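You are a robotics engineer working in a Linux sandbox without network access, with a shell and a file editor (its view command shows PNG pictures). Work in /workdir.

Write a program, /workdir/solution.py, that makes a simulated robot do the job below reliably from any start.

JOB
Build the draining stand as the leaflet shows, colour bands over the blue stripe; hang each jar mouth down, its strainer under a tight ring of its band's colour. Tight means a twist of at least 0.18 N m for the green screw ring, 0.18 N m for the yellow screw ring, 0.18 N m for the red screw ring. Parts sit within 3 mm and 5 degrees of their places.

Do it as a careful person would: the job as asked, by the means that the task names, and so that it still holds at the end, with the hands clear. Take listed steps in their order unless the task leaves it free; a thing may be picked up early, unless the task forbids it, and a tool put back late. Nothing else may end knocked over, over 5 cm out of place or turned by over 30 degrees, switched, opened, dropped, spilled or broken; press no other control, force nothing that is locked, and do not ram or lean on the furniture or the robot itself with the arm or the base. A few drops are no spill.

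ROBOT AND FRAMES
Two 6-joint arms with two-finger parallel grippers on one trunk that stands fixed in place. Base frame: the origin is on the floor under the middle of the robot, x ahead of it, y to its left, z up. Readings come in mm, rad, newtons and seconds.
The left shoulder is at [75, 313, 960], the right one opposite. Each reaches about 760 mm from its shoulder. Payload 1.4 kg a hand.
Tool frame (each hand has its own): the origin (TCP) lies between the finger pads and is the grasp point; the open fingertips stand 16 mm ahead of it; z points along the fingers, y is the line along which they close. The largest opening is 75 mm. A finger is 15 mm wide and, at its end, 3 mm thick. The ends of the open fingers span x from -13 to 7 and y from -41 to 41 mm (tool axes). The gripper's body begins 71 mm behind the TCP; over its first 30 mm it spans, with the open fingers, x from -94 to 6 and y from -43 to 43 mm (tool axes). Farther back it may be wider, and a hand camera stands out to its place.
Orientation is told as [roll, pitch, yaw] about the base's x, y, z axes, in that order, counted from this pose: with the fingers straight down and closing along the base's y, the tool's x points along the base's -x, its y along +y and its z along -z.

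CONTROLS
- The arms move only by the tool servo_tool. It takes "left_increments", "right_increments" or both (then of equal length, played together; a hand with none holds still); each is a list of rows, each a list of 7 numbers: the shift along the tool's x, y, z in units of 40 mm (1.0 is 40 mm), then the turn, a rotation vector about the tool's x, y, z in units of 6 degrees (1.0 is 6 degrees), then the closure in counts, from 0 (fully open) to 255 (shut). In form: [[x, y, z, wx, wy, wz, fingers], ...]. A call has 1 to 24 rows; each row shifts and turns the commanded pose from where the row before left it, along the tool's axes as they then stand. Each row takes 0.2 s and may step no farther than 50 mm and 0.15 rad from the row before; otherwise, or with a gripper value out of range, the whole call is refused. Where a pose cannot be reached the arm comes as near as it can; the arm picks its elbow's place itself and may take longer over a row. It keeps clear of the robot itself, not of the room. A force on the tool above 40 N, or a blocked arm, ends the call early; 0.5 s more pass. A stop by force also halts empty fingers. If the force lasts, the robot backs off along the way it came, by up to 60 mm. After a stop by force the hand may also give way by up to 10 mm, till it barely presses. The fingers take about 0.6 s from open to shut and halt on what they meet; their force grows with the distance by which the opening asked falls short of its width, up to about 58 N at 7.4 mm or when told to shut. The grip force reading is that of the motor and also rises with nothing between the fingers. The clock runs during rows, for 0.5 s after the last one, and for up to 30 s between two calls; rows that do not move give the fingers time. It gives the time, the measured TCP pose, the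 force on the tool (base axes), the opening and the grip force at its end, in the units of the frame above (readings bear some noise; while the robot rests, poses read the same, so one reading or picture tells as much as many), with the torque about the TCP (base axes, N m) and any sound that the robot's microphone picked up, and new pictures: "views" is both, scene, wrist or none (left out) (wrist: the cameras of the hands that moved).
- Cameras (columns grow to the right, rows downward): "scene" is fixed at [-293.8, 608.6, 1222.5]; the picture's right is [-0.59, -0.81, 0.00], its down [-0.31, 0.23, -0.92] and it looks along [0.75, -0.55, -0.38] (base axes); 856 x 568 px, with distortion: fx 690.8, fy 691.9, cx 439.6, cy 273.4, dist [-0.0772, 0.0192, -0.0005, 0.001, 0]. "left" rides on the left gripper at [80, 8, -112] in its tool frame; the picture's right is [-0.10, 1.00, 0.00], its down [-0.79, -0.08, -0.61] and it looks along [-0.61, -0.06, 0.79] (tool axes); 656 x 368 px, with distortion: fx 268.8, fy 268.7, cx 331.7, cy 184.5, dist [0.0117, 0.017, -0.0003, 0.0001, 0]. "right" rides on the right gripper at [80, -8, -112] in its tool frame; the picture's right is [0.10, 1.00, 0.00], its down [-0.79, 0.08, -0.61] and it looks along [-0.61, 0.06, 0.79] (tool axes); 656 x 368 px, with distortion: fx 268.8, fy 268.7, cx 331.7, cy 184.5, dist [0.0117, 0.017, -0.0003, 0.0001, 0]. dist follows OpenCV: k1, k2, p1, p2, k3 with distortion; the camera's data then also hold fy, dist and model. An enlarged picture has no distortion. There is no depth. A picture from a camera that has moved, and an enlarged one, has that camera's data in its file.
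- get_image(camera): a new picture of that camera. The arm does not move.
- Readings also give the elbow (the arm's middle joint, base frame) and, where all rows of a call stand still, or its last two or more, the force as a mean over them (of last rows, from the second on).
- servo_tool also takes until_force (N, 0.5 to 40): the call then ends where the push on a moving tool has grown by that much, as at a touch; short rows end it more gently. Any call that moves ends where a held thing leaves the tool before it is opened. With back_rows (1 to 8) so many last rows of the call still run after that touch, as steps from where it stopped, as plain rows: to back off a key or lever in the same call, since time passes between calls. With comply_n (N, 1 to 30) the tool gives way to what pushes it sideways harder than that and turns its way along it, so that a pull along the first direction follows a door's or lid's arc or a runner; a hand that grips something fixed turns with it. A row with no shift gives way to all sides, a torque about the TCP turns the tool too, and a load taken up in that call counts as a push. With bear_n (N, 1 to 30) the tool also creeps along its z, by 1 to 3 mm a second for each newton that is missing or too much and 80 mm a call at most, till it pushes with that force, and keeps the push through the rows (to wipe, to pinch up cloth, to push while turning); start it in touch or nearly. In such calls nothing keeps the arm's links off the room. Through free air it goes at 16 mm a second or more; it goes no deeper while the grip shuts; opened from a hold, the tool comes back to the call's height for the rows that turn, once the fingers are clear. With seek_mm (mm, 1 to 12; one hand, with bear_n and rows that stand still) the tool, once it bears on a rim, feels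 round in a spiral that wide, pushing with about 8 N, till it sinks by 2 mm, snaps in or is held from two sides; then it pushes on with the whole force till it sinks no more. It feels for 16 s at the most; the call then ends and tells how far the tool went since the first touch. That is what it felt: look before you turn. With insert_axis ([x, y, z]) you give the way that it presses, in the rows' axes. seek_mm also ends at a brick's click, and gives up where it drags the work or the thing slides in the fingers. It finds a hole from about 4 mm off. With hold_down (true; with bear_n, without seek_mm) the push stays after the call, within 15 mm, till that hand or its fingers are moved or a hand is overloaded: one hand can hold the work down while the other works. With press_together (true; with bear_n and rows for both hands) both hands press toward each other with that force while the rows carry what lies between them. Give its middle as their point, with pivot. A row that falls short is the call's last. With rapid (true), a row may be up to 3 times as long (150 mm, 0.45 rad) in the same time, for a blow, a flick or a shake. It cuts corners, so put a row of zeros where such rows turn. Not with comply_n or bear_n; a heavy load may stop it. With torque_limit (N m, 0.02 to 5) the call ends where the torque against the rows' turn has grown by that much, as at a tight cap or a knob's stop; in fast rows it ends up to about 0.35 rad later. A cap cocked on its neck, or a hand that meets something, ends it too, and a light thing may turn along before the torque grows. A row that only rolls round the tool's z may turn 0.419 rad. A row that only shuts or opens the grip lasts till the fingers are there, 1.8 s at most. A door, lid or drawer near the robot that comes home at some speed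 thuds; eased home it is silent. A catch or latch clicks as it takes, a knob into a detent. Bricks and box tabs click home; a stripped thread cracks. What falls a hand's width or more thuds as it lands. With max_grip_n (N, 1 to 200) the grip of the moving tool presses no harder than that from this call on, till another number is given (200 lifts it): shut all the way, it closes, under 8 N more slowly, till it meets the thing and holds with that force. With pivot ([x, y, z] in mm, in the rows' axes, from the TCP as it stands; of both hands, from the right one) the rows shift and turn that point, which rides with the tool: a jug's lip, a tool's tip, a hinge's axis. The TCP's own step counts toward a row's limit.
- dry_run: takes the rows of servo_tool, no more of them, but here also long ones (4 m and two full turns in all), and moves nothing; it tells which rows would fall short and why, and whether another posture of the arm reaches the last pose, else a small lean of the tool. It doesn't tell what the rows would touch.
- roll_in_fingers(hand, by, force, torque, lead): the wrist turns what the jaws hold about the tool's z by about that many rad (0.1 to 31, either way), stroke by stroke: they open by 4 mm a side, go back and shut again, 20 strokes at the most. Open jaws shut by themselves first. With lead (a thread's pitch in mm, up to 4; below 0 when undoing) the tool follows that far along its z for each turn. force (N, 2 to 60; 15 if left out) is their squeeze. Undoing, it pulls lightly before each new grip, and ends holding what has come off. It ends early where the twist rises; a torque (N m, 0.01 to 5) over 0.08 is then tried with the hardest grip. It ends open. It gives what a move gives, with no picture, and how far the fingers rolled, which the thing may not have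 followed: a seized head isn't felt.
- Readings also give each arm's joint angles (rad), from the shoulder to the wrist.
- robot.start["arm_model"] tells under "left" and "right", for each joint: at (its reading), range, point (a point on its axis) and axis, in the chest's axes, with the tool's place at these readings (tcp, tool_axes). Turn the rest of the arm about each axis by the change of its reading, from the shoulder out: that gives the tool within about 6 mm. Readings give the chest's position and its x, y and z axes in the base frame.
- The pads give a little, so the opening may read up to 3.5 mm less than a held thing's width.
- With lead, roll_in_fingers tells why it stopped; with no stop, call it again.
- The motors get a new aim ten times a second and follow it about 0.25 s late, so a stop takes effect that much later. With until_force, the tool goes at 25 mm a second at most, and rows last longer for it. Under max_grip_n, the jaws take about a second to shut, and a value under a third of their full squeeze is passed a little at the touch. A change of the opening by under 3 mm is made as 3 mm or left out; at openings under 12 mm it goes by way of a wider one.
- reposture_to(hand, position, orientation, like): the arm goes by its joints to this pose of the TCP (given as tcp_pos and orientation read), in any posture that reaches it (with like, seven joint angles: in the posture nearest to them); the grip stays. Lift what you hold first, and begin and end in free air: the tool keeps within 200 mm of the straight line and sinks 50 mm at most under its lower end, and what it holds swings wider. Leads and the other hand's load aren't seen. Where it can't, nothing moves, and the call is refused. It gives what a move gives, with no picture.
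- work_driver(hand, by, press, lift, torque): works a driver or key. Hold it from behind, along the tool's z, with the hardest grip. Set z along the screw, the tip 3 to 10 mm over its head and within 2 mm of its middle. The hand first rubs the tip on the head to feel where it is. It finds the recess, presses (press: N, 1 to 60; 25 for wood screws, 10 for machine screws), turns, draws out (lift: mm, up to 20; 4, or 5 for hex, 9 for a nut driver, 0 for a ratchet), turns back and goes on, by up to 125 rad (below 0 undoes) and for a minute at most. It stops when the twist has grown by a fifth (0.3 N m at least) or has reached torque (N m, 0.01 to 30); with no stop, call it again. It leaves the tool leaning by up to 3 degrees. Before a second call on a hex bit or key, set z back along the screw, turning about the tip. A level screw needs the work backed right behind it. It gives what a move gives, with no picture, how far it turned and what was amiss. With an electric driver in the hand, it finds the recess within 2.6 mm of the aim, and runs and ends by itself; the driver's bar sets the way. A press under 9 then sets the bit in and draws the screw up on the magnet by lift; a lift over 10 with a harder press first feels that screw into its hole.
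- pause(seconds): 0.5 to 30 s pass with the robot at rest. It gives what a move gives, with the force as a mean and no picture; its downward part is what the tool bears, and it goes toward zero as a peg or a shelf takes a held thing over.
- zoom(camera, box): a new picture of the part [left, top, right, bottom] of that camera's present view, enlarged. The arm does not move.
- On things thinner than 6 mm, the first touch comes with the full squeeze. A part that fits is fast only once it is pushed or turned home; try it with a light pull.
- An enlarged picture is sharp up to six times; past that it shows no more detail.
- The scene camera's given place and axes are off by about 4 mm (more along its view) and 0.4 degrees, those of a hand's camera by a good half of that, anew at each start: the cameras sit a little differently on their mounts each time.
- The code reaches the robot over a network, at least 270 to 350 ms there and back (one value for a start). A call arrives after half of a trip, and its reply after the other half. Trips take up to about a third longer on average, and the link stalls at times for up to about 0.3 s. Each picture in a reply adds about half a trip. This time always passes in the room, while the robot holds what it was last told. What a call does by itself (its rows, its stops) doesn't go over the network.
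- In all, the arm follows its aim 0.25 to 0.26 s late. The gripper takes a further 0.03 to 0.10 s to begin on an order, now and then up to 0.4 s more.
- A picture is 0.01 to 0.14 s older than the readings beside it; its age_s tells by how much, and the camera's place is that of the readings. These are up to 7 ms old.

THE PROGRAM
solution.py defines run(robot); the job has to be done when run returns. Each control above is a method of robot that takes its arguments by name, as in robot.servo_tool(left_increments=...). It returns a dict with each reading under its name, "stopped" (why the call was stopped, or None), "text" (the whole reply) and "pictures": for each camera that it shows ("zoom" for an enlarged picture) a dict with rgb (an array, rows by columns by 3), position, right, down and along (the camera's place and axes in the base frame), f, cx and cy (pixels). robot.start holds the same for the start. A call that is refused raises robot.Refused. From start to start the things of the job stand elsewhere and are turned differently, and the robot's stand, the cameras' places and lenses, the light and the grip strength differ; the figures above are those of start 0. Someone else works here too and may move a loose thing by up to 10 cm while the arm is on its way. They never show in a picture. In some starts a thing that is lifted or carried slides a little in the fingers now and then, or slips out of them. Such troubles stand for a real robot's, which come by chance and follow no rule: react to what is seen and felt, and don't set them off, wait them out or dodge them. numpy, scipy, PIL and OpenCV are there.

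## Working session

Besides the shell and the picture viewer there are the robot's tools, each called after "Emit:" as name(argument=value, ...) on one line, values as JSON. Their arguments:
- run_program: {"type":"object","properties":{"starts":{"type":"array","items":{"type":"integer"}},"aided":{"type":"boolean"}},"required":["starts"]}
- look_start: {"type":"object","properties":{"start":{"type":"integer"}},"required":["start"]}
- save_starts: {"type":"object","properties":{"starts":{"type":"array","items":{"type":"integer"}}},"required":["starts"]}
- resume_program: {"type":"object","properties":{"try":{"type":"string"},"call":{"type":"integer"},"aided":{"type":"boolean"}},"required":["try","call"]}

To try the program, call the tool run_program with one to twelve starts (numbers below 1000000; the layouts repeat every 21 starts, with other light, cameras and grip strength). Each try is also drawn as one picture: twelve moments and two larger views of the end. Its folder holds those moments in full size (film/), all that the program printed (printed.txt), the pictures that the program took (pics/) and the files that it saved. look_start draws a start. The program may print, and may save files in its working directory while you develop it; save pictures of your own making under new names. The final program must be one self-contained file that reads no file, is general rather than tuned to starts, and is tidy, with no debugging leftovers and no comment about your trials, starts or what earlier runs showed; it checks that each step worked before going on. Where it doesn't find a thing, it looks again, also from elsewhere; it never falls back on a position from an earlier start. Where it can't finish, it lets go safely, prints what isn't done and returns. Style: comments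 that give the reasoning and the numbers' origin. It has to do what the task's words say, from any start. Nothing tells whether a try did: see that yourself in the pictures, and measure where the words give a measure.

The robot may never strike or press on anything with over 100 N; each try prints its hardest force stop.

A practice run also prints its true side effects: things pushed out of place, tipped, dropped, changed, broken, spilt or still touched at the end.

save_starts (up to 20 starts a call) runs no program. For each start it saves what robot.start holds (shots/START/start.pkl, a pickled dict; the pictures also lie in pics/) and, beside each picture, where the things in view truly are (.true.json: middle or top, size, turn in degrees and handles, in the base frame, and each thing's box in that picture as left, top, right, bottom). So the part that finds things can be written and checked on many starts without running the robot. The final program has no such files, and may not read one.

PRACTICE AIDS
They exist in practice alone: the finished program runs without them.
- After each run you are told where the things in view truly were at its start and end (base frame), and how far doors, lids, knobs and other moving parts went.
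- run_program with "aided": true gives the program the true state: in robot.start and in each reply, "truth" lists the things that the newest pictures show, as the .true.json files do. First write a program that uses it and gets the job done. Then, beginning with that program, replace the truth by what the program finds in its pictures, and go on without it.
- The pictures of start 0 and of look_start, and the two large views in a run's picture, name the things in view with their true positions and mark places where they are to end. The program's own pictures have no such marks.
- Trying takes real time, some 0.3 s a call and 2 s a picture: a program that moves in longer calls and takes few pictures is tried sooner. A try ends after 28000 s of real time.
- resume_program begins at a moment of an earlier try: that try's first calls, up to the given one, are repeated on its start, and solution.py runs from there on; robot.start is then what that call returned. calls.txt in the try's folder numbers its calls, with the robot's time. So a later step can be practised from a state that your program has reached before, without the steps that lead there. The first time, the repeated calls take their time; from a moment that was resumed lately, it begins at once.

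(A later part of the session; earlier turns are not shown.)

```bash
cd /workdir; cat dev/src/40_arm.py dev/src/50_pictures.py dev/src/60_estimate.py
```

```text
# ----------------------------------------------------------------------------------------------------------------
# Where the hands truly are. The readings come from the motors, so they miss the joints' zero errors, how the arm
# stands on its foot, how it bends under its own weight and the play in its gears. The pictures tell these.
# ----------------------------------------------------------------------------------------------------------------

ZEROS, STAND, MOUNT, BEND = slice(0, 6), slice(6, 12), slice(12, 18), slice(18, 24)
# What to expect of them, and within how much: the hand is 2 to 6 degrees and some mm off, the camera's mount 2 mm
# and 0.2 degrees. The bend is in rad for each metre of the hand's lever; light wrists give most.
USUAL_ERRORS = np.r_[np.zeros(18), np.array([0, 1.6, -0.6, 4.7, 8.5, 0]) * DEG]
ERROR_SPREAD = np.r_[np.array([0.7, 1, 1, 3, 2.5, 4]) * DEG, 10, 6, 8, np.array([0.4, 1.2, 0.3]) * DEG,
                     2.2, 2.2, 2.2, [0.25 * DEG] * 3, np.array([0.01, 0.6, 0.7, 1, 2.5, 0.01]) * DEG]
PLAY = np.array([0.1, 0.02, 0.02, 0.0, 0.05, 0.05]) * DEG  # how far each link trails its motor
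STICKING = np.array([0.15, 0.25, 0.15, 0.15, 0.22, 0.2]) * DEG  # how far each motor trails its aim
WOBBLE_SPREAD = np.r_[[0.6] * 3, [0.12 * DEG] * 3]  # what all of this leaves unexplained in any one posture


class Arm:
    """What is known of one arm: its errors, what it was last told and what it last read."""

    def __init__(self, hand, start):
        self.hand, self.errors = hand, USUAL_ERRORS.copy()
        self.angles = read_angles(start, hand)
        self.aim, self.heading = self.angles.copy(), np.zeros(6)
        self.closure, self.width = 0.0, start[hand + "_grip_width"]
        self.first_picture = start["pictures"][hand]
        self.lens = inverse(read_pose(start, hand)) @ camera_pose(self.first_picture)
        self.held, self.held_width = None, 0.0
        self.white = np.zeros(3)
        self.wobble = np.zeros(6)
        self.force, self.torque = np.zeros(3), np.zeros(3)

    def frames(self, angles, errors=None):
        """Where the links truly are at these readings."""
        e = self.errors if errors is None else errors
        foot = nudged(pose(FOOT[self.hand]), e[..., STAND])
        return [foot @ F for F in links(angles + e[..., ZEROS] + e[..., BEND] * levers(angles))]

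    def tool_at(self, angles):
        return self.frames(angles)[3]

    def angles_for(self, T):
        """The readings at which the tool truly is at T."""
        foot = nudged(pose(FOOT[self.hand]), self.errors[STAND])
        angles = solve_angles(inverse(foot) @ T) - self.errors[ZEROS]
        return angles - self.errors[BEND] * levers(angles)

    def link_angles(self):
        """The readings, less the play: a link trails its motor on the side away from where the motor pulls."""
        return self.angles - PLAY * np.tanh((self.aim - self.angles) / 0.002)

    def tool(self):
        return nudged(self.tool_at(self.link_angles()), self.wobble)

    def balls(self, angles, width, loaded=False):
        """Centres and radii of balls that fill the arm, from the shoulder out, then its hand and what that holds."""
        *frames, tool = self.frames(angles)
        sets = [(carry(F, balls[:, :3]), balls[:, 3]) for F, balls in zip(frames, LINK_BALLS)] + [hand_balls(tool, width)]
        if loaded and self.held:
            points = carry(self.held.pose, self.held.shape.filling())
            sets.append((carry(tool, points), np.ones(len(points))))
        return np.concatenate([centres for centres, _ in sets], -2), np.concatenate([radii for _, radii in sets])


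class Stance:
    """An arm at the moment of a picture, with the wobble that it had just then."""

    def __init__(self, arm):
        self.arm, self.angles, self.width = arm, arm.link_angles(), arm.width
        self.wobble = np.zeros(6)
        self.balls = arm.balls(self.angles, self.width)
        self.own_hand = hand_shape(self.width, 3.0)
        self.update()

    def update(self):
        """Works out the tool's pose, and how it changes with the arm's errors and the wobble."""
        step = 1e-5
        errors = self.arm.errors + np.vstack([np.zeros(len(ERROR_SPREAD)), step * np.eye(len(ERROR_SPREAD))])
        tools = nudged(self.arm.frames(self.angles, errors)[3], self.wobble)
        cameras = tools @ self.arm.lens @ nudged(np.eye(4), errors[:, MOUNT])
        self.tool, self.camera = tools[0], cameras[0]
        self.tool_slope = np.c_[difference(tools[0], tools[1:]).T / step, np.eye(6)]
        self.camera_slope = np.c_[difference(cameras[0], cameras[1:]).T / step,
                                  moved_to(self.camera[:3, 3] - self.tool[:3, 3])]


def moved_to(lever):
    """Turns a small change of pose at one point of a body into that at the point lever away from it."""
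    M = np.eye(6)
    M[:3, 3:] = cross(np.eye(3), lever).T
    return M


def camera_pose(picture):
    axes = Rotation.from_matrix(np.array([picture["right"], picture["down"], picture["along"]]).T).as_matrix()
    return pose(picture["position"], axes)


# ----------------------------------------------------------------------------------------------------------------
# Pictures.
# ----------------------------------------------------------------------------------------------------------------


def ramp(value, zero, one):
    return np.clip((value - zero) / (one - zero), 0, 1)


def tints(rgb):
    """Brightness, warmth (red over blue) and greenness, as logarithms, so that shade changes only the first."""
    r, g, b = np.moveaxis(np.log(rgb.astype(np.float32) + 4), -1, 0)
    return np.stack([np.maximum(np.maximum(r, g), b), r - b, g - (r + b) / 2], -1)


def white_of(pictures):
    """A camera's tints for white, from the brightest nearly colourless pixels: dish, leaflet and walls."""
    t = np.vstack([tints(cv2.resize(p["rgb"], None, fx=0.25, fy=0.25, interpolation=cv2.INTER_AREA)).reshape(-1, 3)
                   for p in pictures])
    t = t[(np.abs(t[:, 1] - 0.07) < 0.27) & (np.abs(t[:, 2]) < 0.12)]
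    return np.median(t[t[:, 0] > np.percentile(t[:, 0], 85)], 0)


# How well a pixel fits each colour, from its brightness v, warmth w and greenness g against white. The limits lie
# half way between the materials: (w, g) is about (0.45, 0.05) for the table, (0.8, 0.16) for the wooden parts,
# (-0.23, 0.04) for the boards, (-0.1, 0.11) for the jars and (-0.05, -0.01) for the strainers' steel.
COLOURS = {
    "lit": lambda v, w, g: np.maximum(ramp(v, -1.6, -1.25), ramp(np.hypot(w, 2 * g), 0.5, 0.8) * ramp(v, -2.2, -1.8)),
    "table": lambda v, w, g: ramp(w, 0.18, 0.28) * ramp(w, 0.72, 0.62) * ramp(np.abs(g - 0.05), 0.07, 0.045),
    "blue": lambda v, w, g: ramp(w, -0.08, -0.16) * ramp(g, 0.085, 0.06),
    "white": lambda v, w, g: ramp(np.abs(w - 0.03), 0.19, 0.1) * ramp(np.abs(g), 0.065, 0.035) * ramp(v, -1.1, -0.7),
    "steel": lambda v, w, g: ramp(np.abs(w + 0.02), 0.15, 0.09) * ramp(g, 0.028, 0.008) * ramp(g, -0.08, -0.05),
    "jade": lambda v, w, g: ramp(g - 0.2 * np.maximum(w, 0), 0.05, 0.08) * ramp(w, 0.35, 0.25) * ramp(g, 0.3, 0.22),
    "wood": lambda v, w, g: ramp(w, 0.5, 0.68) * ramp(g, 0.085, 0.125) * ramp(g - 0.27 * w, 0.03, -0.02),
    "green": lambda v, w, g: ramp(g - 0.25 * np.maximum(w, 0), 0.22, 0.4) * ramp(w, 0.6, 0.4),
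    "yellow": lambda v, w, g: ramp(w, 0.6, 0.9) * ramp(g - 0.25 * w, 0.0, 0.07),
    "red": lambda v, w, g: ramp(g, -0.1, -0.3),
}


class View:
    """One picture, with both arms as they stood when it was taken."""

    def __init__(self, picture, hand, stances):
        self.stances, self.stance = stances, stances[hand]
        self.other = stances[HANDS[1 - HANDS.index(hand)]]
        self.image = cv2.GaussianBlur(picture["rgb"], (0, 0), 0.7)
        self.size = np.array(self.image.shape[1::-1])
        self.focal = np.array([picture["f"], picture.get("fy", picture["f"])])
        self.centre = np.array([picture["cx"], picture["cy"]])
        self.lens = picture.get("dist", np.zeros(5))
        self.maps = {}

    @property
    def camera(self):
        return self.stance.camera

    def project(self, points):
        p = local(self.camera, points)
        x, y = np.moveaxis(p[..., :2] / np.maximum(p[..., 2:], 1), -1, 0)
        k1, k2, p1, p2 = self.lens[:4]
        r2 = np.minimum(x * x + y * y, 4)
        k = 1 + k1 * r2 + k2 * r2 * r2
        return np.stack([x * k + 2 * p1 * x * y + p2 * (r2 + 2 * x * x),
                         y * k + 2 * p2 * x * y + p1 * (r2 + 2 * y * y)], -1) * self.focal + self.centre

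    def within(self, pixels, border=3):
        return ((pixels > border) & (pixels < self.size - 1 - border)).all(-1)

    def colour(self, name):
        if name not in self.maps:
            t = tints(cv2.GaussianBlur(self.image, (0, 0), 0.7)) - self.stance.arm.white.astype(np.float32)
            v, w, g = np.moveaxis(t, -1, 0)
            shade = 1 - 0.35 * np.clip(v, -1.5, 0)  # the cameras' tone curve makes colours stronger in the shade
            fit = COLOURS[name](v, w / shade, g / shade)
            self.maps[name] = (fit * (self.past_hands() if name == "lit" else self.colour("lit"))).astype(np.uint8)
        return self.maps[name]

    def past_hands(self):
        """A mask that is 255 where neither hand nor arm covers the picture."""
        mask = np.full(self.image.shape[:2], 255, np.uint8)
        for body in self.stance.own_hand.bodies:
            self.blank(mask, carry(self.stance.tool, body.corners))
        centres, radii = self.other.balls
        depths = local(self.camera, centres)[:, 2]
        for pixel, depth, radius in zip(self.project(centres), depths, radii):
            if depth > 60 and np.abs(pixel).max() < 1e4:
                cv2.circle(mask, pixel.astype(int).tolist(), int(self.focal[0] * (radius + 2) / depth), 0, -1)
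        return mask

    def blank(self, mask, corners):
        if local(self.camera, corners)[:, 2].min() > -60:
            pixels = np.clip(self.project(corners), -1e4, 1e4)
            cv2.fillConvexPoly(mask, cv2.convexHull(pixels.astype(np.int32)), 0)

    def sample(self, pixels, colour=None, screens=()):
        """The picture, or how well it fits a colour (0 to 1), at an array of pixels. Where one of the screens shows,
        nothing fits."""
        source = self.image if colour is None else self.colour(colour)
        for screen in screens:
            source = source.copy()
            self.blank(source, carry(screen.pose, screen.shape.corners))
        values = cv2.remap(source, pixels.astype(np.float32), None, cv2.INTER_LINEAR, borderMode=cv2.BORDER_REPLICATE)
        return values / np.float32(1 if colour is None else 255)

    def hands_hide(self, points):
        eye = self.camera[:3, 3]
        tool = self.stance.tool
        return self.stance.own_hand.hides(local(tool, eye), local(tool, points), 0.1) | behind(self.other.balls, eye, points)


def behind(balls, eye, points):
    centres, radii = balls
    length = norm(points - eye)[:, None]
    along = (points - eye) / length @ (centres - eye).T
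    aside = norm(centres - eye) ** 2 - along ** 2
    return ((aside < (radii + 3) ** 2) & (along > 0) & (along < length + 5)).any(1)


class Thing:
    """A thing on the table or in a hand. Its pose is told in the base frame, or in the tool's frame of its holder."""

    def __init__(self, kind, T, colour=None):
        self.kind, self.pose, self.colour = kind, T, colour
        self.holder = None

    @property
    def shape(self):
        return SHAPES[self.kind]

    def seen_from(self, view):
        return self.pose if self.holder is None else view.stances[self.holder.hand].tool @ self.pose

    def place(self):
        return self.pose if self.holder is None else self.holder.tool() @ self.pose

    def distance(self, points):
        return self.shape.distance(local(self.place(), points))


def hidden_by(things, view, points):
    """Which points lie behind one of the things or behind a hand."""
    eye = view.camera[:3, 3]
    hidden = view.hands_hide(points)
    length = norm(points - eye)
    rays = (points - eye) / length[:, None]
    for thing in things:
        T = thing.seen_from(view)
        along = np.clip(rays @ (T[:3, 3] - eye), 0, length)
        near = ~hidden & (norm(eye + along[:, None] * rays - T[:3, 3]) < thing.shape.radius)
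        if near.any():
            hidden[near] = thing.shape.hides(local(T, eye), local(T, points[near]), 1.5)
    return hidden


class Sighting:
    """The edges of one thing that one view should show, and where it does show them."""

    def __init__(self, view, thing, others):
        self.view, self.thing = view, thing
        T = thing.seen_from(view)
        eye = local(T, view.camera[:3, 3])
        edges = thing.shape.outline(eye)
        edges = edges[view.within(view.project(carry(T, edges[:, :3])))]
        # A point is on the outline where the sight line just beside it misses the thing; that tells its inner side.
        self.side = np.zeros(len(edges))
        if len(edges):
            points = edges[:, :3]
            beside = unit(cross(points - eye, edges[:, 3:])) * 1.2
            hits = [np.any([body.hides(eye, 2 * (points + k * beside) - eye, 0) for body in thing.shape.coloured], 0)
                    for k in (1, -1)]
            keep = ~hidden_by([other for other in others if other is not thing], view, carry(T, points))
            for body in thing.shape.opaque:
                keep &= ~body.hides(eye, points, 0.8)
            edges, self.side = edges[keep], (1.0 * hits[0] - hits[1])[keep]
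        self.edges = edges
        self.weight = np.zeros(len(edges))

    def locate(self):
        """The points in the base frame and in the picture, and the picture's direction across each edge."""
        T = self.thing.seen_from(self.view)
        points, along = carry(T, self.edges[:, :3]), self.edges[:, 3:] @ T[:3, :3].T
        beside = unit(cross(points - self.view.camera[:3, 3], along))
        pixels, ahead, across = self.view.project(np.stack([points, points + 0.1 * along, points + 0.1 * beside]))
        tangent = unit(ahead - pixels)
        normal = np.c_[-tangent[:, 1], tangent[:, 0]]
        scale = 10 * ((across - pixels) * normal).sum(1)
        return points, pixels, normal * np.sign(scale)[:, None], beside * np.abs(scale)[:, None]

    def search(self, reach, by_colour):
        """Looks up to reach mm across each edge: for where the thing's colour ends, or else for any sharp step."""
        _, pixels, normal, slope = self.locate()
        self.reach = reach = max(3.0 if by_colour else 2.0, reach * np.median(norm(slope)))
        step = max(0.5, reach / 12)
        offsets = np.arange(-reach - 2 * step, reach + 2.1 * step, step)
        track = pixels[:, None] + normal[:, None] * offsets[:, None]
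        if by_colour:
            fit = self.view.sample(track, self.thing.colour) - 0.5 * self.view.sample(track, "lit")
            gain = np.cumsum(fit * -self.side[:, None], 1)
            gain -= 0.02 * np.abs(offsets) / step
            best = np.clip(gain.argmax(1), 1, len(offsets) - 2)
            rows = np.arange(len(best))
            clear = np.minimum(gain[rows, best] - gain[rows, np.maximum(best - 3, 0)],
                               gain[rows, best] - gain[rows, np.minimum(best + 3, len(offsets) - 1)])
            found, self.weight = offsets[best] + step / 2, ramp(clear, 0.15, 0.6) * np.abs(self.side)
        else:
            tangent = np.c_[-normal[:, 1], normal[:, 0]][:, None]
            profile = sum(self.view.sample(track + k * tangent) for k in (-1.5, 0, 1.5)) / 3
            slope = norm(profile[:, 2:] - profile[:, :-2]) / (2 * step)
            left, middle, right = slope[:, :-2], slope[:, 1:-1], slope[:, 2:]
            merit = ((middle >= left) & (middle >= right)) * np.sqrt(middle) * np.exp(-(offsets[2:-2] / reach) ** 2)
            at = np.arange(len(merit)), merit.argmax(1)
            bend = np.minimum(left[at] - 2 * middle[at] + right[at], -1e-6)
            found = offsets[2:-2][at[1]] + step * np.clip(0.5 * (left[at] - right[at]) / bend, -0.5, 0.5)
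            self.weight = ramp(middle[at], 2.5, 8) * (merit[at] > 0)
        self.targets = pixels + normal * found[:, None]

    def equations(self, share, doubt):
        """Normal equations for a change of the thing's pose against the camera. Points that are off by more than
        this share of the reach count less and less; doubt is the error that all the points may have in common."""
        tolerance = share * self.reach
        points, pixels, normal, slope = self.locate()
        miss = ((self.targets - pixels) * normal).sum(1)
        rows = np.c_[slope, cross(points - self.thing.seen_from(self.view)[:3, 3], slope)]
        weight = self.weight / (1 + (miss / tolerance) ** 2) ** 2 / (2 * tolerance) ** 2
        H = rows.T @ (rows * weight[:, None])
        damp = np.linalg.inv(np.eye(6) + H * doubt ** 2)
        return damp @ H, damp @ (rows.T @ (weight * miss))

    def steps(self, uncertainty, reach=30):
        """How sharply the picture changes at each of some places across each edge, and by how many of these places
        the edge shifts with a change of the thing's pose."""
        points, pixels, normal, slope = self.locate()
        rows = np.c_[slope, cross(points - self.thing.seen_from(self.view)[:3, 3], slope)]
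        step = max(0.8, np.median(norm(rows * uncertainty)) / 9)
        profile = self.view.sample(pixels[:, None] + normal[:, None] * step * np.arange(-reach - 1, reach + 2)[:, None])
        return np.sqrt(ramp(norm(profile[:, 2:] - profile[:, :-2]), 4, 90)).astype(np.float32), rows / step

    def misses(self):
        _, pixels, normal, _ = self.locate()
        return np.where(self.weight > 0.3, np.abs(((self.targets - pixels) * normal).sum(1)), 99)

    def contrast(self):
        """For each point of the outline, how much more of the thing's colour lies just inside than just outside."""
        _, pixels, normal, slope = self.locate()
        inward = normal * (self.side * np.clip(2 * norm(slope), 2, 8))[:, None]
        track = np.stack([pixels + inward, pixels - inward], 1)
        colour, lit = self.view.sample(track, self.thing.colour), self.view.sample(track, "lit")
        return (colour[:, 0] - colour[:, 1])[(self.side != 0) & (lit[:, 0] > 0.5)]


# ----------------------------------------------------------------------------------------------------------------
# One joint estimate of both arms' errors and of all the things' poses, with its covariance.
# ----------------------------------------------------------------------------------------------------------------


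def spread(shift, height, tilt, spin):
    """How uncertain a pose is: sideways and in height (mm), in tilt and about the upright (degrees)."""
    return np.array([shift, shift, height, tilt * DEG, tilt * DEG, spin * DEG])


MODEL_DOUBT = spread(0.15, 0.15, 0.1, 0.1)  # a model's edges are no truer than this, however many are seen


def sightings(views, things, others):
    found = []
    for view, thing in itertools.product(views, things):
        centre = local(view.camera, thing.seen_from(view)[:3, 3])
        edge = np.abs(centre[:2] / max(centre[2], 1) * view.focal + view.centre - view.size / 2) - view.size / 2
        if centre[2] > 0 and edge.max() * centre[2] / view.focal[0] < 2 * thing.shape.radius:
            found.append(Sighting(view, thing, others))
    return [s for s in found if len(s.edges) >= 6]


class Estimate:
    def __init__(self, arms):
        self.arms, self.things = arms, []
        self.covariance = np.diag(np.tile(ERROR_SPREAD, 2) ** 2)
        self.head_start = np.concatenate([arms[hand].errors - USUAL_ERRORS for hand in HANDS])

    def block(self, owner):
        size = len(ERROR_SPREAD)
        if isinstance(owner, Arm):
            return HANDS.index(owner.hand) * size + np.arange(size)
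        return 2 * size + 6 * self.things.index(owner) + np.arange(6)

    def all(self, kind):
        return [thing for thing in self.things if thing.kind == kind]

    def add(self, thing, uncertainty):
        """Takes a thing in, or starts afresh with one that has been moved."""
        if thing not in self.things:
            self.things.append(thing)
            self.covariance = np.pad(self.covariance, (0, 6))
        block = self.block(thing)
        self.covariance[block, :] = self.covariance[:, block] = 0
        self.loosen(thing, uncertainty)

    def loosen(self, owner, uncertainty):
        block = self.block(owner)
        self.covariance[block, block] += uncertainty ** 2

    def remove(self, thing):
        block = self.block(thing)
        self.covariance = np.delete(np.delete(self.covariance, block, 0), block, 1)
        self.things.remove(thing)

    def adjust(self, views, things, rounds):
        """Fits the things' edges in the views. Each round is (reach in mm, whether to go by colour)."""
        stances = list({id(s): s for view in views for s in view.stances.values()}.values())
        kept = len(self.covariance)
        prior = np.zeros((kept + 6 * len(stances),) * 2)
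        prior[:kept, :kept] = np.linalg.inv(self.covariance)
        prior[kept:, kept:] = np.diag(np.tile(WOBBLE_SPREAD, len(stances)) ** -2.0)
        offset = np.concatenate([np.zeros(kept)] + [s.wobble for s in stances])
        offset[:len(self.head_start)], self.head_start = self.head_start, ()
        columns = {id(s): np.r_[self.block(s.arm), kept + 6 * i + np.arange(6)] for i, s in enumerate(stances)}
        H, seen = prior, []
        for stance in stances:
            stance.update()
        for number, (reach, by_colour) in enumerate(rounds):
            if number % 2 == 0:
                seen = sightings(views, things, self.things)
            for sighting in seen:
                sighting.search(reach, by_colour)
            for share in (1 / 2, 1 / 3):
                H, pull = prior.copy(), -prior @ offset
                for sighting in seen:
                    slope = self.slope(sighting, columns, len(prior))
                    used = np.flatnonzero(slope.any(0))
                    H6, pull6 = sighting.equations(share, MODEL_DOUBT)
                    H[np.ix_(used, used)] += slope[:, used].T @ H6 @ slope[:, used]
                    pull[used] += slope[:, used].T @ pull6
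                change = np.linalg.solve(H, pull)
                offset += change
                for arm in self.arms.values():
                    arm.errors = arm.errors + change[self.block(arm)]
                for thing in self.things:
                    thing.pose = nudged(thing.pose, change[self.block(thing)])
                for stance in stances:
                    stance.wobble = offset[columns[id(stance)][-6:]]
                    stance.update()
        self.covariance = np.linalg.inv(H)[:kept, :kept]
        return seen

    def slope(self, sighting, columns, size):
        """How the thing moves against the camera with each unknown."""
        view, thing = sighting.view, sighting.thing
        centre = thing.seen_from(view)[:3, 3]
        slope = np.zeros((6, size))
        slope[:, columns[id(view.stance)]] = -moved_to(centre - view.stance.camera[:3, 3]) @ view.stance.camera_slope
        if thing.holder is None:
            slope[:, self.block(thing)] = np.eye(6)
        else:
            stance = view.stances[thing.holder.hand]
            slope[:, columns[id(stance)]] += moved_to(centre - stance.tool[:3, 3]) @ stance.tool_slope
            slope[:, self.block(thing)] = np.kron(np.eye(2), stance.tool[:3, :3])
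        slope[np.abs(slope) < 1e-7] = 0
        return slope
```

```bash
cd /workdir; cat dev/src/70_finding.py dev/src/80_planning.py
```

```text
# ----------------------------------------------------------------------------------------------------------------
# Finding things. All views vote on where a colour lies over the table; the thing's cross-section is slid over
# these votes, and the best guesses are then fitted to the pictures' edges.
# ----------------------------------------------------------------------------------------------------------------

WHOLE_TABLE = ((170, -700), (930, 760))  # what lies beyond, neither arm can reach
LOOKS = {"board": "blue", "leaflet": "white", "cloth": "white", "dish": "white", "bar": "wood", "leg": "wood",
         "jar": "jade", "strainer": "steel"}
LEVEL, LOOSE = spread(20, 0.2, 0.1, 20), spread(20, 12, 25, 25)  # lying flat on a known top, or anyhow
VIEW_DOUBT = spread(0.7, 0.7, 0.3, 0.3)  # what a single view may be off by


def ground(things, points):
    """Height of the table, board or dish floor under the points."""
    height = np.full(np.shape(points)[:-1], TABLE)
    for thing in things:
        if thing.kind in ("board", "dish"):
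            inside = (np.abs((points[..., :2] - thing.pose[:2, 3]) @ thing.pose[:2, :2]) < thing.shape.corners.max(0)[:2])
            height = np.where(inside.all(-1), TABLE + (BOARD if thing.kind == "board" else DISH_FLOOR), height)
    return height


def votes(views, colour, points, screens=()):
    """The share of the views that see the colour at each point; near views count most."""
    yes, seen = 0, 0.05
    for view in views:
        pixels = view.project(points)
        weight = view.within(pixels) * np.minimum(1, 400 / norm(points - view.camera[:3, 3])) ** 2
        yes, seen = yes + weight * view.sample(pixels, colour, screens), seen + weight * view.sample(pixels, "lit")
    return (yes / seen).astype(np.float32)


def table_top(views):
    """The table's outline: the least rectangle round all that shows its colour."""
    xs, ys = np.arange(100, 1150, 8.0), np.arange(-900, 1000, 8.0)
    points = np.stack(np.broadcast_arrays(xs[:, None], ys, TABLE), -1)
    bare = np.maximum(votes(views, "table", points), votes(views, "blue", points + BOARD * UP)) > 0.6
    _, labels, stats, _ = cv2.connectedComponentsWithStats(cv2.morphologyEx(bare.astype(np.uint8), cv2.MORPH_OPEN,
                                                                            np.ones((4, 4))))
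    bare &= (labels > 0) & (stats[labels, cv2.CC_STAT_AREA] > 300)
    corners = cv2.boxPoints(cv2.minAreaRect(points[bare][:, :2].astype(np.float32)))
    return Convex([(x, y, z) for x, y in corners for z in (-1e4, 1e4)])


def guesses(kind, colour, views, table, things, area, count, rests=None):
    """Up to count poses for each way of lying, as (score, pose), best first."""
    shape = SHAPES[kind]
    cell = np.clip(shape.radius / 12, 3, 10)
    border = shape.radius + 4 * cell
    xs, ys = (np.arange(a - border, b + border, cell) for a, b in zip(*area))
    flat = np.stack(np.broadcast_arrays(xs[:, None], ys, 0.0), -1)
    floor = ground([] if kind in ("board", "dish", "leaflet") else things, flat)
    steps = cell * np.arange(-int(border / cell), int(border / cell) + 1)
    pale = ("white", "steel")  # pale things pass for one another, so those that are known are left out
    screens = [other for other in things if colour in pale and other.colour == "white" and other.holder is None]
    found = []
    for rest in rests or shape.rests:
        level = flat + (floor + rest.level)[..., None] * UP
        share = votes(views, colour, level, screens)
        patch = np.stack(np.broadcast_arrays(steps[:, None], steps, rest.level), -1)
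        spins = np.arange(0, rest.period + 1e-6, max(4 * DEG, 1.5 * cell / shape.radius))
        scores = []
        for spin in spins:
            section = local(turn(2, spin) @ rest.pose, patch)
            inside = np.any([body.distance(section) < 0.2 for body in shape.coloured], 0).astype(np.float32)
            rim = cv2.dilate(inside, cv2.getStructuringElement(cv2.MORPH_ELLIPSE, (7, 7))) - inside
            scores.append(cv2.filter2D(share, -1, inside / inside.sum() - 0.7 * rim / rim.sum()))
        score, best_spin = np.max(scores, 0), spins[np.argmax(scores, 0)]
        score[((flat[..., :2] < area[0]) | (flat[..., :2] > area[1])).any(-1) | (table.distance(flat) > 0)] = 0
        for other in things:
            if other.holder is None:
                score[other.distance(level) < 2] = 0
        for _ in range(count):
            at = np.unravel_index(score.argmax(), score.shape)
            if score[at] > 0.1:
                found.append((score[at], pose(flat[at] + floor[at] * UP) @ turn(2, best_spin[at]) @ rest.pose))
            score[norm(flat - flat[at]) < 0.9 * shape.radius] = 0
    return sorted(found, key=lambda guess: -guess[0])


def refine(thing, views, others, uncertainty, rounds):
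    """Fits one thing to the views, which stay as they are."""
    start, seen = thing.pose, []
    for number, (reach, by_colour) in enumerate(rounds):
        if number % 2 == 0:
            seen = sightings(views, [thing], others)
        for sighting in seen:
            sighting.search(reach, by_colour)
        for share in (1 / 2, 1 / 3):
            H = np.diag(uncertainty ** -2.0)
            pull = -H @ difference(start, thing.pose)
            for sighting in seen:
                H6, pull6 = sighting.equations(share, VIEW_DOUBT)
                axes = np.eye(6)
                if thing.holder is not None:
                    axes = np.kron(np.eye(2), sighting.view.stances[thing.holder.hand].tool[:3, :3])
                H, pull = H + axes.T @ H6 @ axes, pull + axes.T @ pull6
            thing.pose = nudged(thing.pose, np.linalg.solve(H, pull))
    return seen


def sweep(thing, views, others, uncertainty):
    """Tries thousands of poses round the thing's, and keeps the one whose edges, all together, lie on the sharpest
    steps. Edge by edge, a fit would slip onto a neighbouring one, as on the dish's narrow rim."""
    seen = [sighting.steps(uncertainty) for sighting in sightings(views, [thing], others)]
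    if seen:
        sharpness, rows = (np.vstack(part) for part in zip(*seen))
        last, best, random = sharpness.shape[1] - 1, np.zeros(6), np.random.default_rng(0)
        for share in (1, 0.4, 0.15):
            changes = best + share * uncertainty * random.normal(size=(1000, 6))
            places = np.clip((changes @ rows.T + last / 2).round().astype(int), 0, last)
            score = cv2.GaussianBlur(sharpness, (9, 1), 1.5 * share)[np.arange(len(rows)), places].mean(1)
            best = changes[(score - 0.004 * norm(changes / uncertainty) ** 2).argmax()]
        thing.pose = nudged(thing.pose, best)


def agreement(seen):
    """How well the pictures bear a pose out, from 0 to 1: half by the colour along its outline, half by its edges."""
    contrast = np.concatenate([np.zeros(3)] + [s.contrast() for s in seen])
    hits = np.concatenate([np.zeros(3)] + [s.misses() < s.reach / 2.5 for s in seen])
    return (contrast.mean() + hits.mean()) / 2


def best_views(thing, views, others, count):
    """The views that show the most of the thing from the nearest."""
    seen = sightings(views, [thing], others)
    worth = [len(s.edges) * np.median(norm(s.locate()[3])) for s in seen]
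    return [seen[i].view for i in np.argsort(worth)[::-1][:count]]


def laid_flat(thing, things):
    """The thing's pose set exactly on the top under it, if it lies nearly so; else None."""
    floor = ground([other for other in things if other is not thing], thing.pose[:3, 3])
    for rest in thing.shape.rests:
        up = thing.pose[:3, :3] @ rest.pose[2, :3]
        if thing.shape.round and rest.period:
            up = unit(UP - thing.pose[:3, 2] * thing.pose[2, 2])
        rise = floor + rest.pose[2, 3] - thing.pose[2, 3]
        if angle_between(up, UP) < 5 * DEG and abs(rise) < 2.5:
            return nudged(thing.pose, np.r_[0, 0, rise, cross(up, UP)])
    return None


def fit_guess(kind, colour, T, views, things):
    """The ways to fit a guess to the views, as (agreement, thing)."""
    shape = SHAPES[kind]
    reach = max(10, shape.radius / 5)
    rounds = [(reach, True), (reach, True), (reach / 2, True), (reach / 3, True), (3, False), (1.5, False)]
    usual = abs(T[2, 2] - 1) < 1e-6
    near = best_views(Thing(kind, T, colour), views, things, 6)
    # A cross-section hardly tells a lying part's two ends apart, nor a board's length from its width.
    spins = (0, 90) if kind == "board" else (0, 180) if abs(T[2, 2]) < 0.5 else (0,)
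    fits = []
    for spin in spins:
        thing = Thing(kind, nudged(T, np.r_[0, 0, 0, 0, 0, spin * DEG]), colour)
        merit = agreement(refine(thing, near, things, LEVEL, rounds))
        # The usual way of lying wins a close call, and lying flat wins over leaning on something.
        fits.append((merit + 0.05 * usual, thing))
        if shape.round and merit > 0.12:
            thing = Thing(kind, thing.pose, colour)
            merit = agreement(refine(thing, near, things, LOOSE, rounds[:2] + rounds))
            fits.append((merit + 0.05 * usual - 0.06, thing))
    return fits


def find(kind, colour, views, table, things, area=WHOLE_TABLE, count=1, rests=None):
    """Up to count things of a kind that are not among the known ones, as (agreement, thing), best first."""
    options = guesses(kind, colour, views, table, things, area, count + 1, rests)
    if kind == "cloth":  # it has no edges to fit
        return [(1.0, Thing(kind, T, colour)) for _, T in options[:1]]
    fits = [fit for score, T in options if score > 0.4 * options[:count][-1][0]
            for fit in fit_guess(kind, colour, T, views, things)]
    found = []
    for merit, thing in sorted(fits, key=lambda fit: -fit[0]):
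        if all(other.distance(thing.pose[:3, 3]) > 8 and norm(other.pose[:3, 3] - thing.pose[:3, 3]) > 25
               for _, other in found):
            found.append((merit, thing))
    return found[:count]


def uncertainty_of(thing, things):
    """Sets a thing exactly on the top under it if it lies nearly so, and tells how sure its pose then is."""
    flat = laid_flat(thing, things)
    if flat is None:
        return spread(5, 3, 6, 6)
    thing.pose = flat
    return spread(5, 0.15, 0.05, 5)


PARTS = [("board", None, 2), ("dish", None, 1), ("bar", None, 1), *[("ring", colour, 1) for colour in BANDS],
         ("leg", None, 2), ("leaflet", None, 1), ("cloth", None, 1), ("jar", None, 3), ("strainer", None, 3)]
FOUND = 0.38  # the agreement that a true find passes and a chance one doesn't


def first_estimate(arms, views):
    """Calibrates both arms and finds all the parts, from views that are still some degrees off."""
    table, rough = table_top(views), Estimate(arms)
    for kind, colour, _ in PARTS:
        if kind in ("dish", "bar", "board", "ring"):
            colour = colour or LOOKS[kind]
            options = guesses(kind, colour, views, table, [], WHOLE_TABLE, 1, SHAPES[kind].rests[:1])
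            if options:
                rough.add(Thing(kind, options[0][1], colour), spread(25, 6 if kind in ("bar", "ring") else 0.1, 0.1, 10))
    rough.adjust(views, rough.things, [(reach, True) for reach in (60, 45, 34, 25, 18, 13, 10, 7, 5, 4)])
    for _ in range(2):
        table, estimate = table_top(views), Estimate(arms)
        add_missing(estimate, views, table, PARTS[:7])
        estimate.adjust(views, estimate.things, [(10, True), (7, True), (5, True), (4, False), (2.5, False), (1.5, False)])
    add_missing(estimate, views, table, PARTS)
    estimate.adjust(views, estimate.things, [(3, False), (2, False), (1.5, False)])
    return estimate, table


def add_missing(estimate, views, table, parts):
    for kind, colour, count in parts:
        colour = colour or LOOKS[kind]
        missing = count - sum(thing.colour == colour for thing in estimate.all(kind))
        rests = SHAPES[kind].rests[:None if SHAPES[kind].round else 1]  # legs and bar come in their holders
        for merit, thing in find(kind, colour, views, table, estimate.things, WHOLE_TABLE, missing, rests) if missing else ():
            thing.merit = merit
            if merit > FOUND:
                estimate.add(thing, uncertainty_of(thing, estimate.things))



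def face_stripe(dish, views):
    """Turns the dish's frame so that its stripe, a dark patch 60 mm long on one outer wall, lies toward -y."""
    evidence = 0
    for side, view in itertools.product((-1, 1), views):
        wall = carry(dish.pose, np.array([(x, side * 54.0, 7) for x in (-20, 0, 20, -60, -45, 45, 60)]))
        pixels, toward = view.project(wall), unit(view.camera[:3, 3] - wall[1])
        if side * dish.pose[:3, 1] @ toward > 0.3 and view.within(pixels).all() and not view.hands_hide(wall).any():
            brightness = tints(view.sample(pixels[None]))[0, :, 0]
            evidence -= side * np.clip(np.median(brightness[3:]) - np.median(brightness[:3]) - 0.3, -0.2, 0.6)
    if evidence < 0:
        dish.pose = dish.pose @ turn(2, np.pi)


def read_bands(bar, views):
    """Turns the bar's frame so that its bands lie toward -y, and tells the place of each colour's hole along it."""
    patch = np.c_[tuple(grid((-7, 0, 7), (-35.5, -33), (BAR_HALF,)))]
    points = np.stack([patch + x * X for x in HOLES])
    readings = []
    for T in (bar.pose, bar.pose @ turn(2, np.pi)):
        shares = {colour: votes(views, colour, carry(T, points)).mean(-1) for colour in BANDS}
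        for order in itertools.permutations(BANDS):
            readings.append((sum(shares[colour][i] for i, colour in enumerate(order)), T, order))
    _, bar.pose, order = max(readings, key=lambda reading: reading[0])
    return dict(zip(order, HOLES))


# ----------------------------------------------------------------------------------------------------------------
# Planning: ways to hold a part, postures that reach it and paths that keep clear of everything.
# ----------------------------------------------------------------------------------------------------------------

TRUNK = Thing("trunk", np.eye(4))
FAR = 45.0  # gaps wider than this aren't worked out
ROOM = 28.0  # kept on the way: the arm cuts corners by up to 15 mm and hangs up to 10 mm low
PARKED = {"left": np.array([55, -25, 125, 65, 0, 0]) * DEG, "right": np.array([-55, -25, 125, 65, 0, 0]) * DEG}


class Grips:
    """Ways to hold a part: the tool's pose in the part's frame, the width between the pads, the opening on the way
    in, and a cost for those that hold it less well."""

    def __init__(self, poses, widths, openings, costs):
        self.poses, self.widths, self.openings, self.costs = poses, widths, openings, costs

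    def __getitem__(self, which):
        return Grips(self.poses[which], self.widths[which], self.openings[which], self.costs[which])


def pinches(kind, *places):
    """Each place is (point, the axis along which the fingers close, width, how far toward the tips the point lies,
    the fingers' room a side on the way in, cost). The hand may come from any side about the closing axis."""
    rows = []
    for point, axis, width, depth, room, cost in places:
        for flip, tilt in itertools.product((0,) if SHAPES[kind].round else (0, np.pi), np.arange(0, 360, 6) * DEG):
            closing = turn(2, flip + np.pi / 2 * (axis == 0))
            # The narrow end of a finger is centred on x = 2.
            T = pose(point, DOWN) @ closing @ turn(1, tilt) @ pose((-2, 0, -depth))
            rows.append((T, width, min(width + 2 * room, WIDEST), cost))
    grips = Grips(*map(np.array, zip(*rows)))
    centres, radii = hand_balls(grips.poses, grips.openings)
    return grips[(SHAPES[kind].distance(centres) - radii).min(-1) > 2.5]


BODY_PINCHES = [((0, 0, z), 1, 2 * JAR_RADIUS, 2, 9.5, 0) for z in (15, -8, -30)]
GRIPS = {
    "leg": pinches("leg", ((0, 0, 16), 0, 10, 4, 10, 0), ((0, 0, -22), 0, 10, 6, 10, 0.3),
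                   ((0, 0, 12), 1, 50, 13.5, 8, 0.8), ((0, 0, 12), 1, 50, 15.5, 8, 1.2)),
    # The bar is too wide for the hand, so it is taken by a web between two holes, or by the rail beside one.
    "bar": pinches("bar", *[((x, 0, 0), 0, 27, depth, 13, cost) for x in (-37, 37) for depth, cost in ((9, 0), (15, 1))],
                   *[((0, y, 0), 1, 13.5, depth, 13, cost) for y in (-30.5, 30.5) for depth, cost in ((9, 0.3), (15, 1))]),
    "ring": pinches("ring", ((0, 0, 0), 1, 46, 12, 8, 0), ((0, 0, 2), 1, 46, 12, 8, 0.2)),
    # Only the very tips hold a strainer's flange, so that they stay above the jar's rim until the plug is in.
    "strainer": pinches("strainer", ((0, 0, 5.5), 1, 38, 13, 8, 0), ((0, 0, -2), 1, 32, 12, 9, 1)),
    "jar": pinches("jar", *BODY_PINCHES, ((0, 0, 44), 1, 2 * NECK_RADIUS, 10, 8, 0.4)),
    "capped jar": pinches("capped jar", *BODY_PINCHES, ((0, 0, RING_HOME), 1, 46, 12, 8, 0.3)),
}


def grip_in_use(arm):
    """The grip that the arm has now, as a set of one."""
    opening = min(arm.held_width + 12, WIDEST)
    return Grips(inverse(arm.held.pose)[None], np.array([arm.held_width]), np.array([opening]), np.zeros(1))


def twins(kind, T, step=10):
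    """The poses in which a part looks just as it does at T."""
    spins = np.arange(0, 360, step if SHAPES[kind].round else 180 if kind == "leg" else 360)
    return T @ turn(2, spins * DEG)


def ball_gaps(a, b):
    """The least gap between two sets of balls."""
    (centres_a, radii_a), (centres_b, radii_b) = a, b
    squares = ((centres_a ** 2).sum(-1)[..., :, None] + (centres_b ** 2).sum(-1)[..., None, :]
               - 2 * centres_a @ np.swapaxes(centres_b, -1, -2))
    return (np.sqrt(np.abs(squares)) - radii_a[:, None] - radii_b).min((-1, -2))


def gaps(arm, angles, widths, things, loaded=False):
    """For each posture, the gaps to the table, to the arm's own upper part, to the trunk and to each thing."""
    centres, radii = arm.balls(angles, widths, loaded)
    upper, hand = len(LINK_BALLS[0]), sum(map(len, LINK_BALLS))
    radii = radii + 3 * (radii > 12)  # the bulky parts are known less well than the fingers
    found = [(centres[..., 2] - radii).min(-1) - TABLE,
             ball_gaps((centres[:, :upper], radii[:upper]), (centres[:, hand::3], radii[hand::3]))]
    centres, radii = centres[:, upper - 1:], np.broadcast_to(radii[upper - 1:], centres[:, upper - 1:, 0].shape)
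    for thing in [TRUNK] + [thing for thing in things if thing.holder is not arm]:
        points = local(thing.place(), centres)
        corners = thing.shape.corners
        near = np.maximum(points - corners.max(0), corners.min(0) - points).max(-1) < radii + FAR
        gap = np.full(near.shape, FAR)
        gap[near] = thing.shape.distance(points[near]) - radii[near]
        found.append(gap.min(-1))
    return np.minimum(np.stack(found, -1), FAR)


def merits(arm, poses, grips, things, rise):
    """How good each grip is on a part at each of the poses, for coming straight down from rise mm above it and going
    back up; minus infinity where the arm can't do that."""
    tools = poses[:, None] @ grips.poses
    merit = np.full(tools.shape[:2], -np.inf)
    at = np.nonzero(leeway(arm.angles_for(tools)) > 0)
    worth = 0.4 * -tools[at][:, 2, 2] - grips.costs[at[1]]
    for height in (0, rise, rise / 2, rise / 5):
        angles = arm.angles_for(shifted(tools[at], height * UP))
        room = leeway(angles)
        gap = np.vstack([gaps(arm, np.nan_to_num(angles[i:i + 200]), grips.openings[at[1][i:i + 200]], things)
                         for i in range(0, max(len(angles), 1), 200)])
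        worth += 0.3 * np.minimum(room / (15 * DEG), 1) - 0.5 * np.exp(-np.maximum(gap, 0) / 4).sum(-1)
        keep = (room > 0) & (gap.min(-1) > (8 if height == rise else 0.8))
        at, worth = (at[0][keep], at[1][keep]), worth[keep]
    merit[at] = worth
    return merit


def path_length(angles):
    """How far the hand travels over each step; a turn counts as the way of a point 300 mm from it."""
    tools = links(angles)[3]
    steps = difference(tools[:-1], tools[1:])
    return np.maximum(norm(steps[:, :3]), 300 * norm(steps[:, 3:]))


def plan_path(arm, goal, things, other, random):
    """Corners of a path in joint space from the arm's posture to the goal; None if there is none. Of all the straight
    pieces between some handy postures, only those on the shortest way so far are checked."""
    others_balls = other.balls(other.angles, other.width)

    def slack(angles):
        apart = ball_gaps(arm.balls(angles, arm.width, True), others_balls)
        return np.minimum(gaps(arm, angles, arm.width, things, True).min(-1), apart)

    ends = np.array([arm.angles, goal])
    end_slack, end_tools = slack(ends), links(ends)[3]

    def clear(angles):
        away = norm(links(angles)[3][:, None, :3, 3] - end_tools[:, :3, 3])
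        return slack(angles) > np.minimum(ROOM, (end_slack - 2 + 0.25 * away).min(-1))

    lifted = [solve_angles(shifted(end_tools, height * UP)) for height in (40, 90)]
    leaning = [ends + np.array([0, -2, 1, 0, 0, 0]) * k * DEG for k in (4, 9, 16)]
    mixed = ends[0] + random.uniform(-0.2, 1.2, (60, 6)) * (goal - ends[0]) + random.normal(0, 0.25, (60, 6))
    nodes = np.vstack([*lifted, *leaning, mixed - np.array([0, 0.3, 0, 0, 0, 0]), PARKED[arm.hand]])
    nodes = nodes[leeway(nodes) > 0]
    nodes = np.vstack([ends, nodes[clear(nodes)]])
    lengths = norm((nodes[:, None] - nodes) * [3, 3, 2.5, 1.5, 1.2, 0.8]) + 0.15
    checked = set()
    while len(checked) < 400:
        before = dijkstra(lengths, indices=1, return_predecessors=True)[1]
        if before[0] < 0:
            break
        way = [0]
        while way[-1] != 1:
            way.append(before[way[-1]])
        for a, b in zip(way, way[1:]):
            if (a, b) not in checked:
                checked.add((a, b))
                if not clear(np.linspace(nodes[a], nodes[b], 3 + int(lengths[a, b] * 12))).all():
                    lengths[a, b] = lengths[b, a] = np.inf
                    break
        else:
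            return nodes[way]
    return None


def vantage(arm, marks, things, busy, random, distances=(170, 380), across=None):
    """A posture from which the arm's camera sees the marks well, or None. It keeps clear of the other arm in each of
    its busy postures, and looks across the given line of sight if it can."""
    count, middle = 4000, marks.mean(0)
    heading, dip = random.uniform(0, 2 * np.pi, count), random.uniform(15, 80, count) * DEG
    distance = random.uniform(*distances, count)
    # The marks should show 15 degrees above the picture's middle, where the fingers are out of the way.
    cameras = (pose(middle) @ turn(2, heading) @ turn(1, np.pi / 2 + dip) @ pose(-distance[:, None] * UP)
               @ turn(2, random.uniform(0, 2 * np.pi, count)) @ turn(0, -15 * DEG))
    angles = arm.angles_for(cameras @ inverse(arm.lens))
    worth = -distance / 150 - np.abs(dip - 45 * DEG) - 0.1 * norm(angles - arm.angles)
    if across is not None:
        worth += 1.5 * norm(cross(unit(middle - cameras[:, :3, 3]), across))
    usable = np.flatnonzero(leeway(angles) > 3 * DEG)
    room = gaps(arm, angles[usable], WIDEST, things).min(-1)
    for balls in busy:
        room = np.minimum(room, ball_gaps(arm.balls(angles[usable], WIDEST), balls) - 15)
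    usable = usable[room > ROOM]
    usable = usable[np.argsort(-worth[usable])[:40]]
    for i in usable:
        eye = cameras[i, :3, 3]
        hidden = [thing.shape.hides(local(thing.place(), eye), local(thing.place(), marks), 3) for thing in things]
        worth[i] -= 4 * np.any(hidden + [behind(balls, eye, marks) for balls in busy], 0).mean()
    return angles[usable[worth[usable].argmax()]] if len(usable) else None
```

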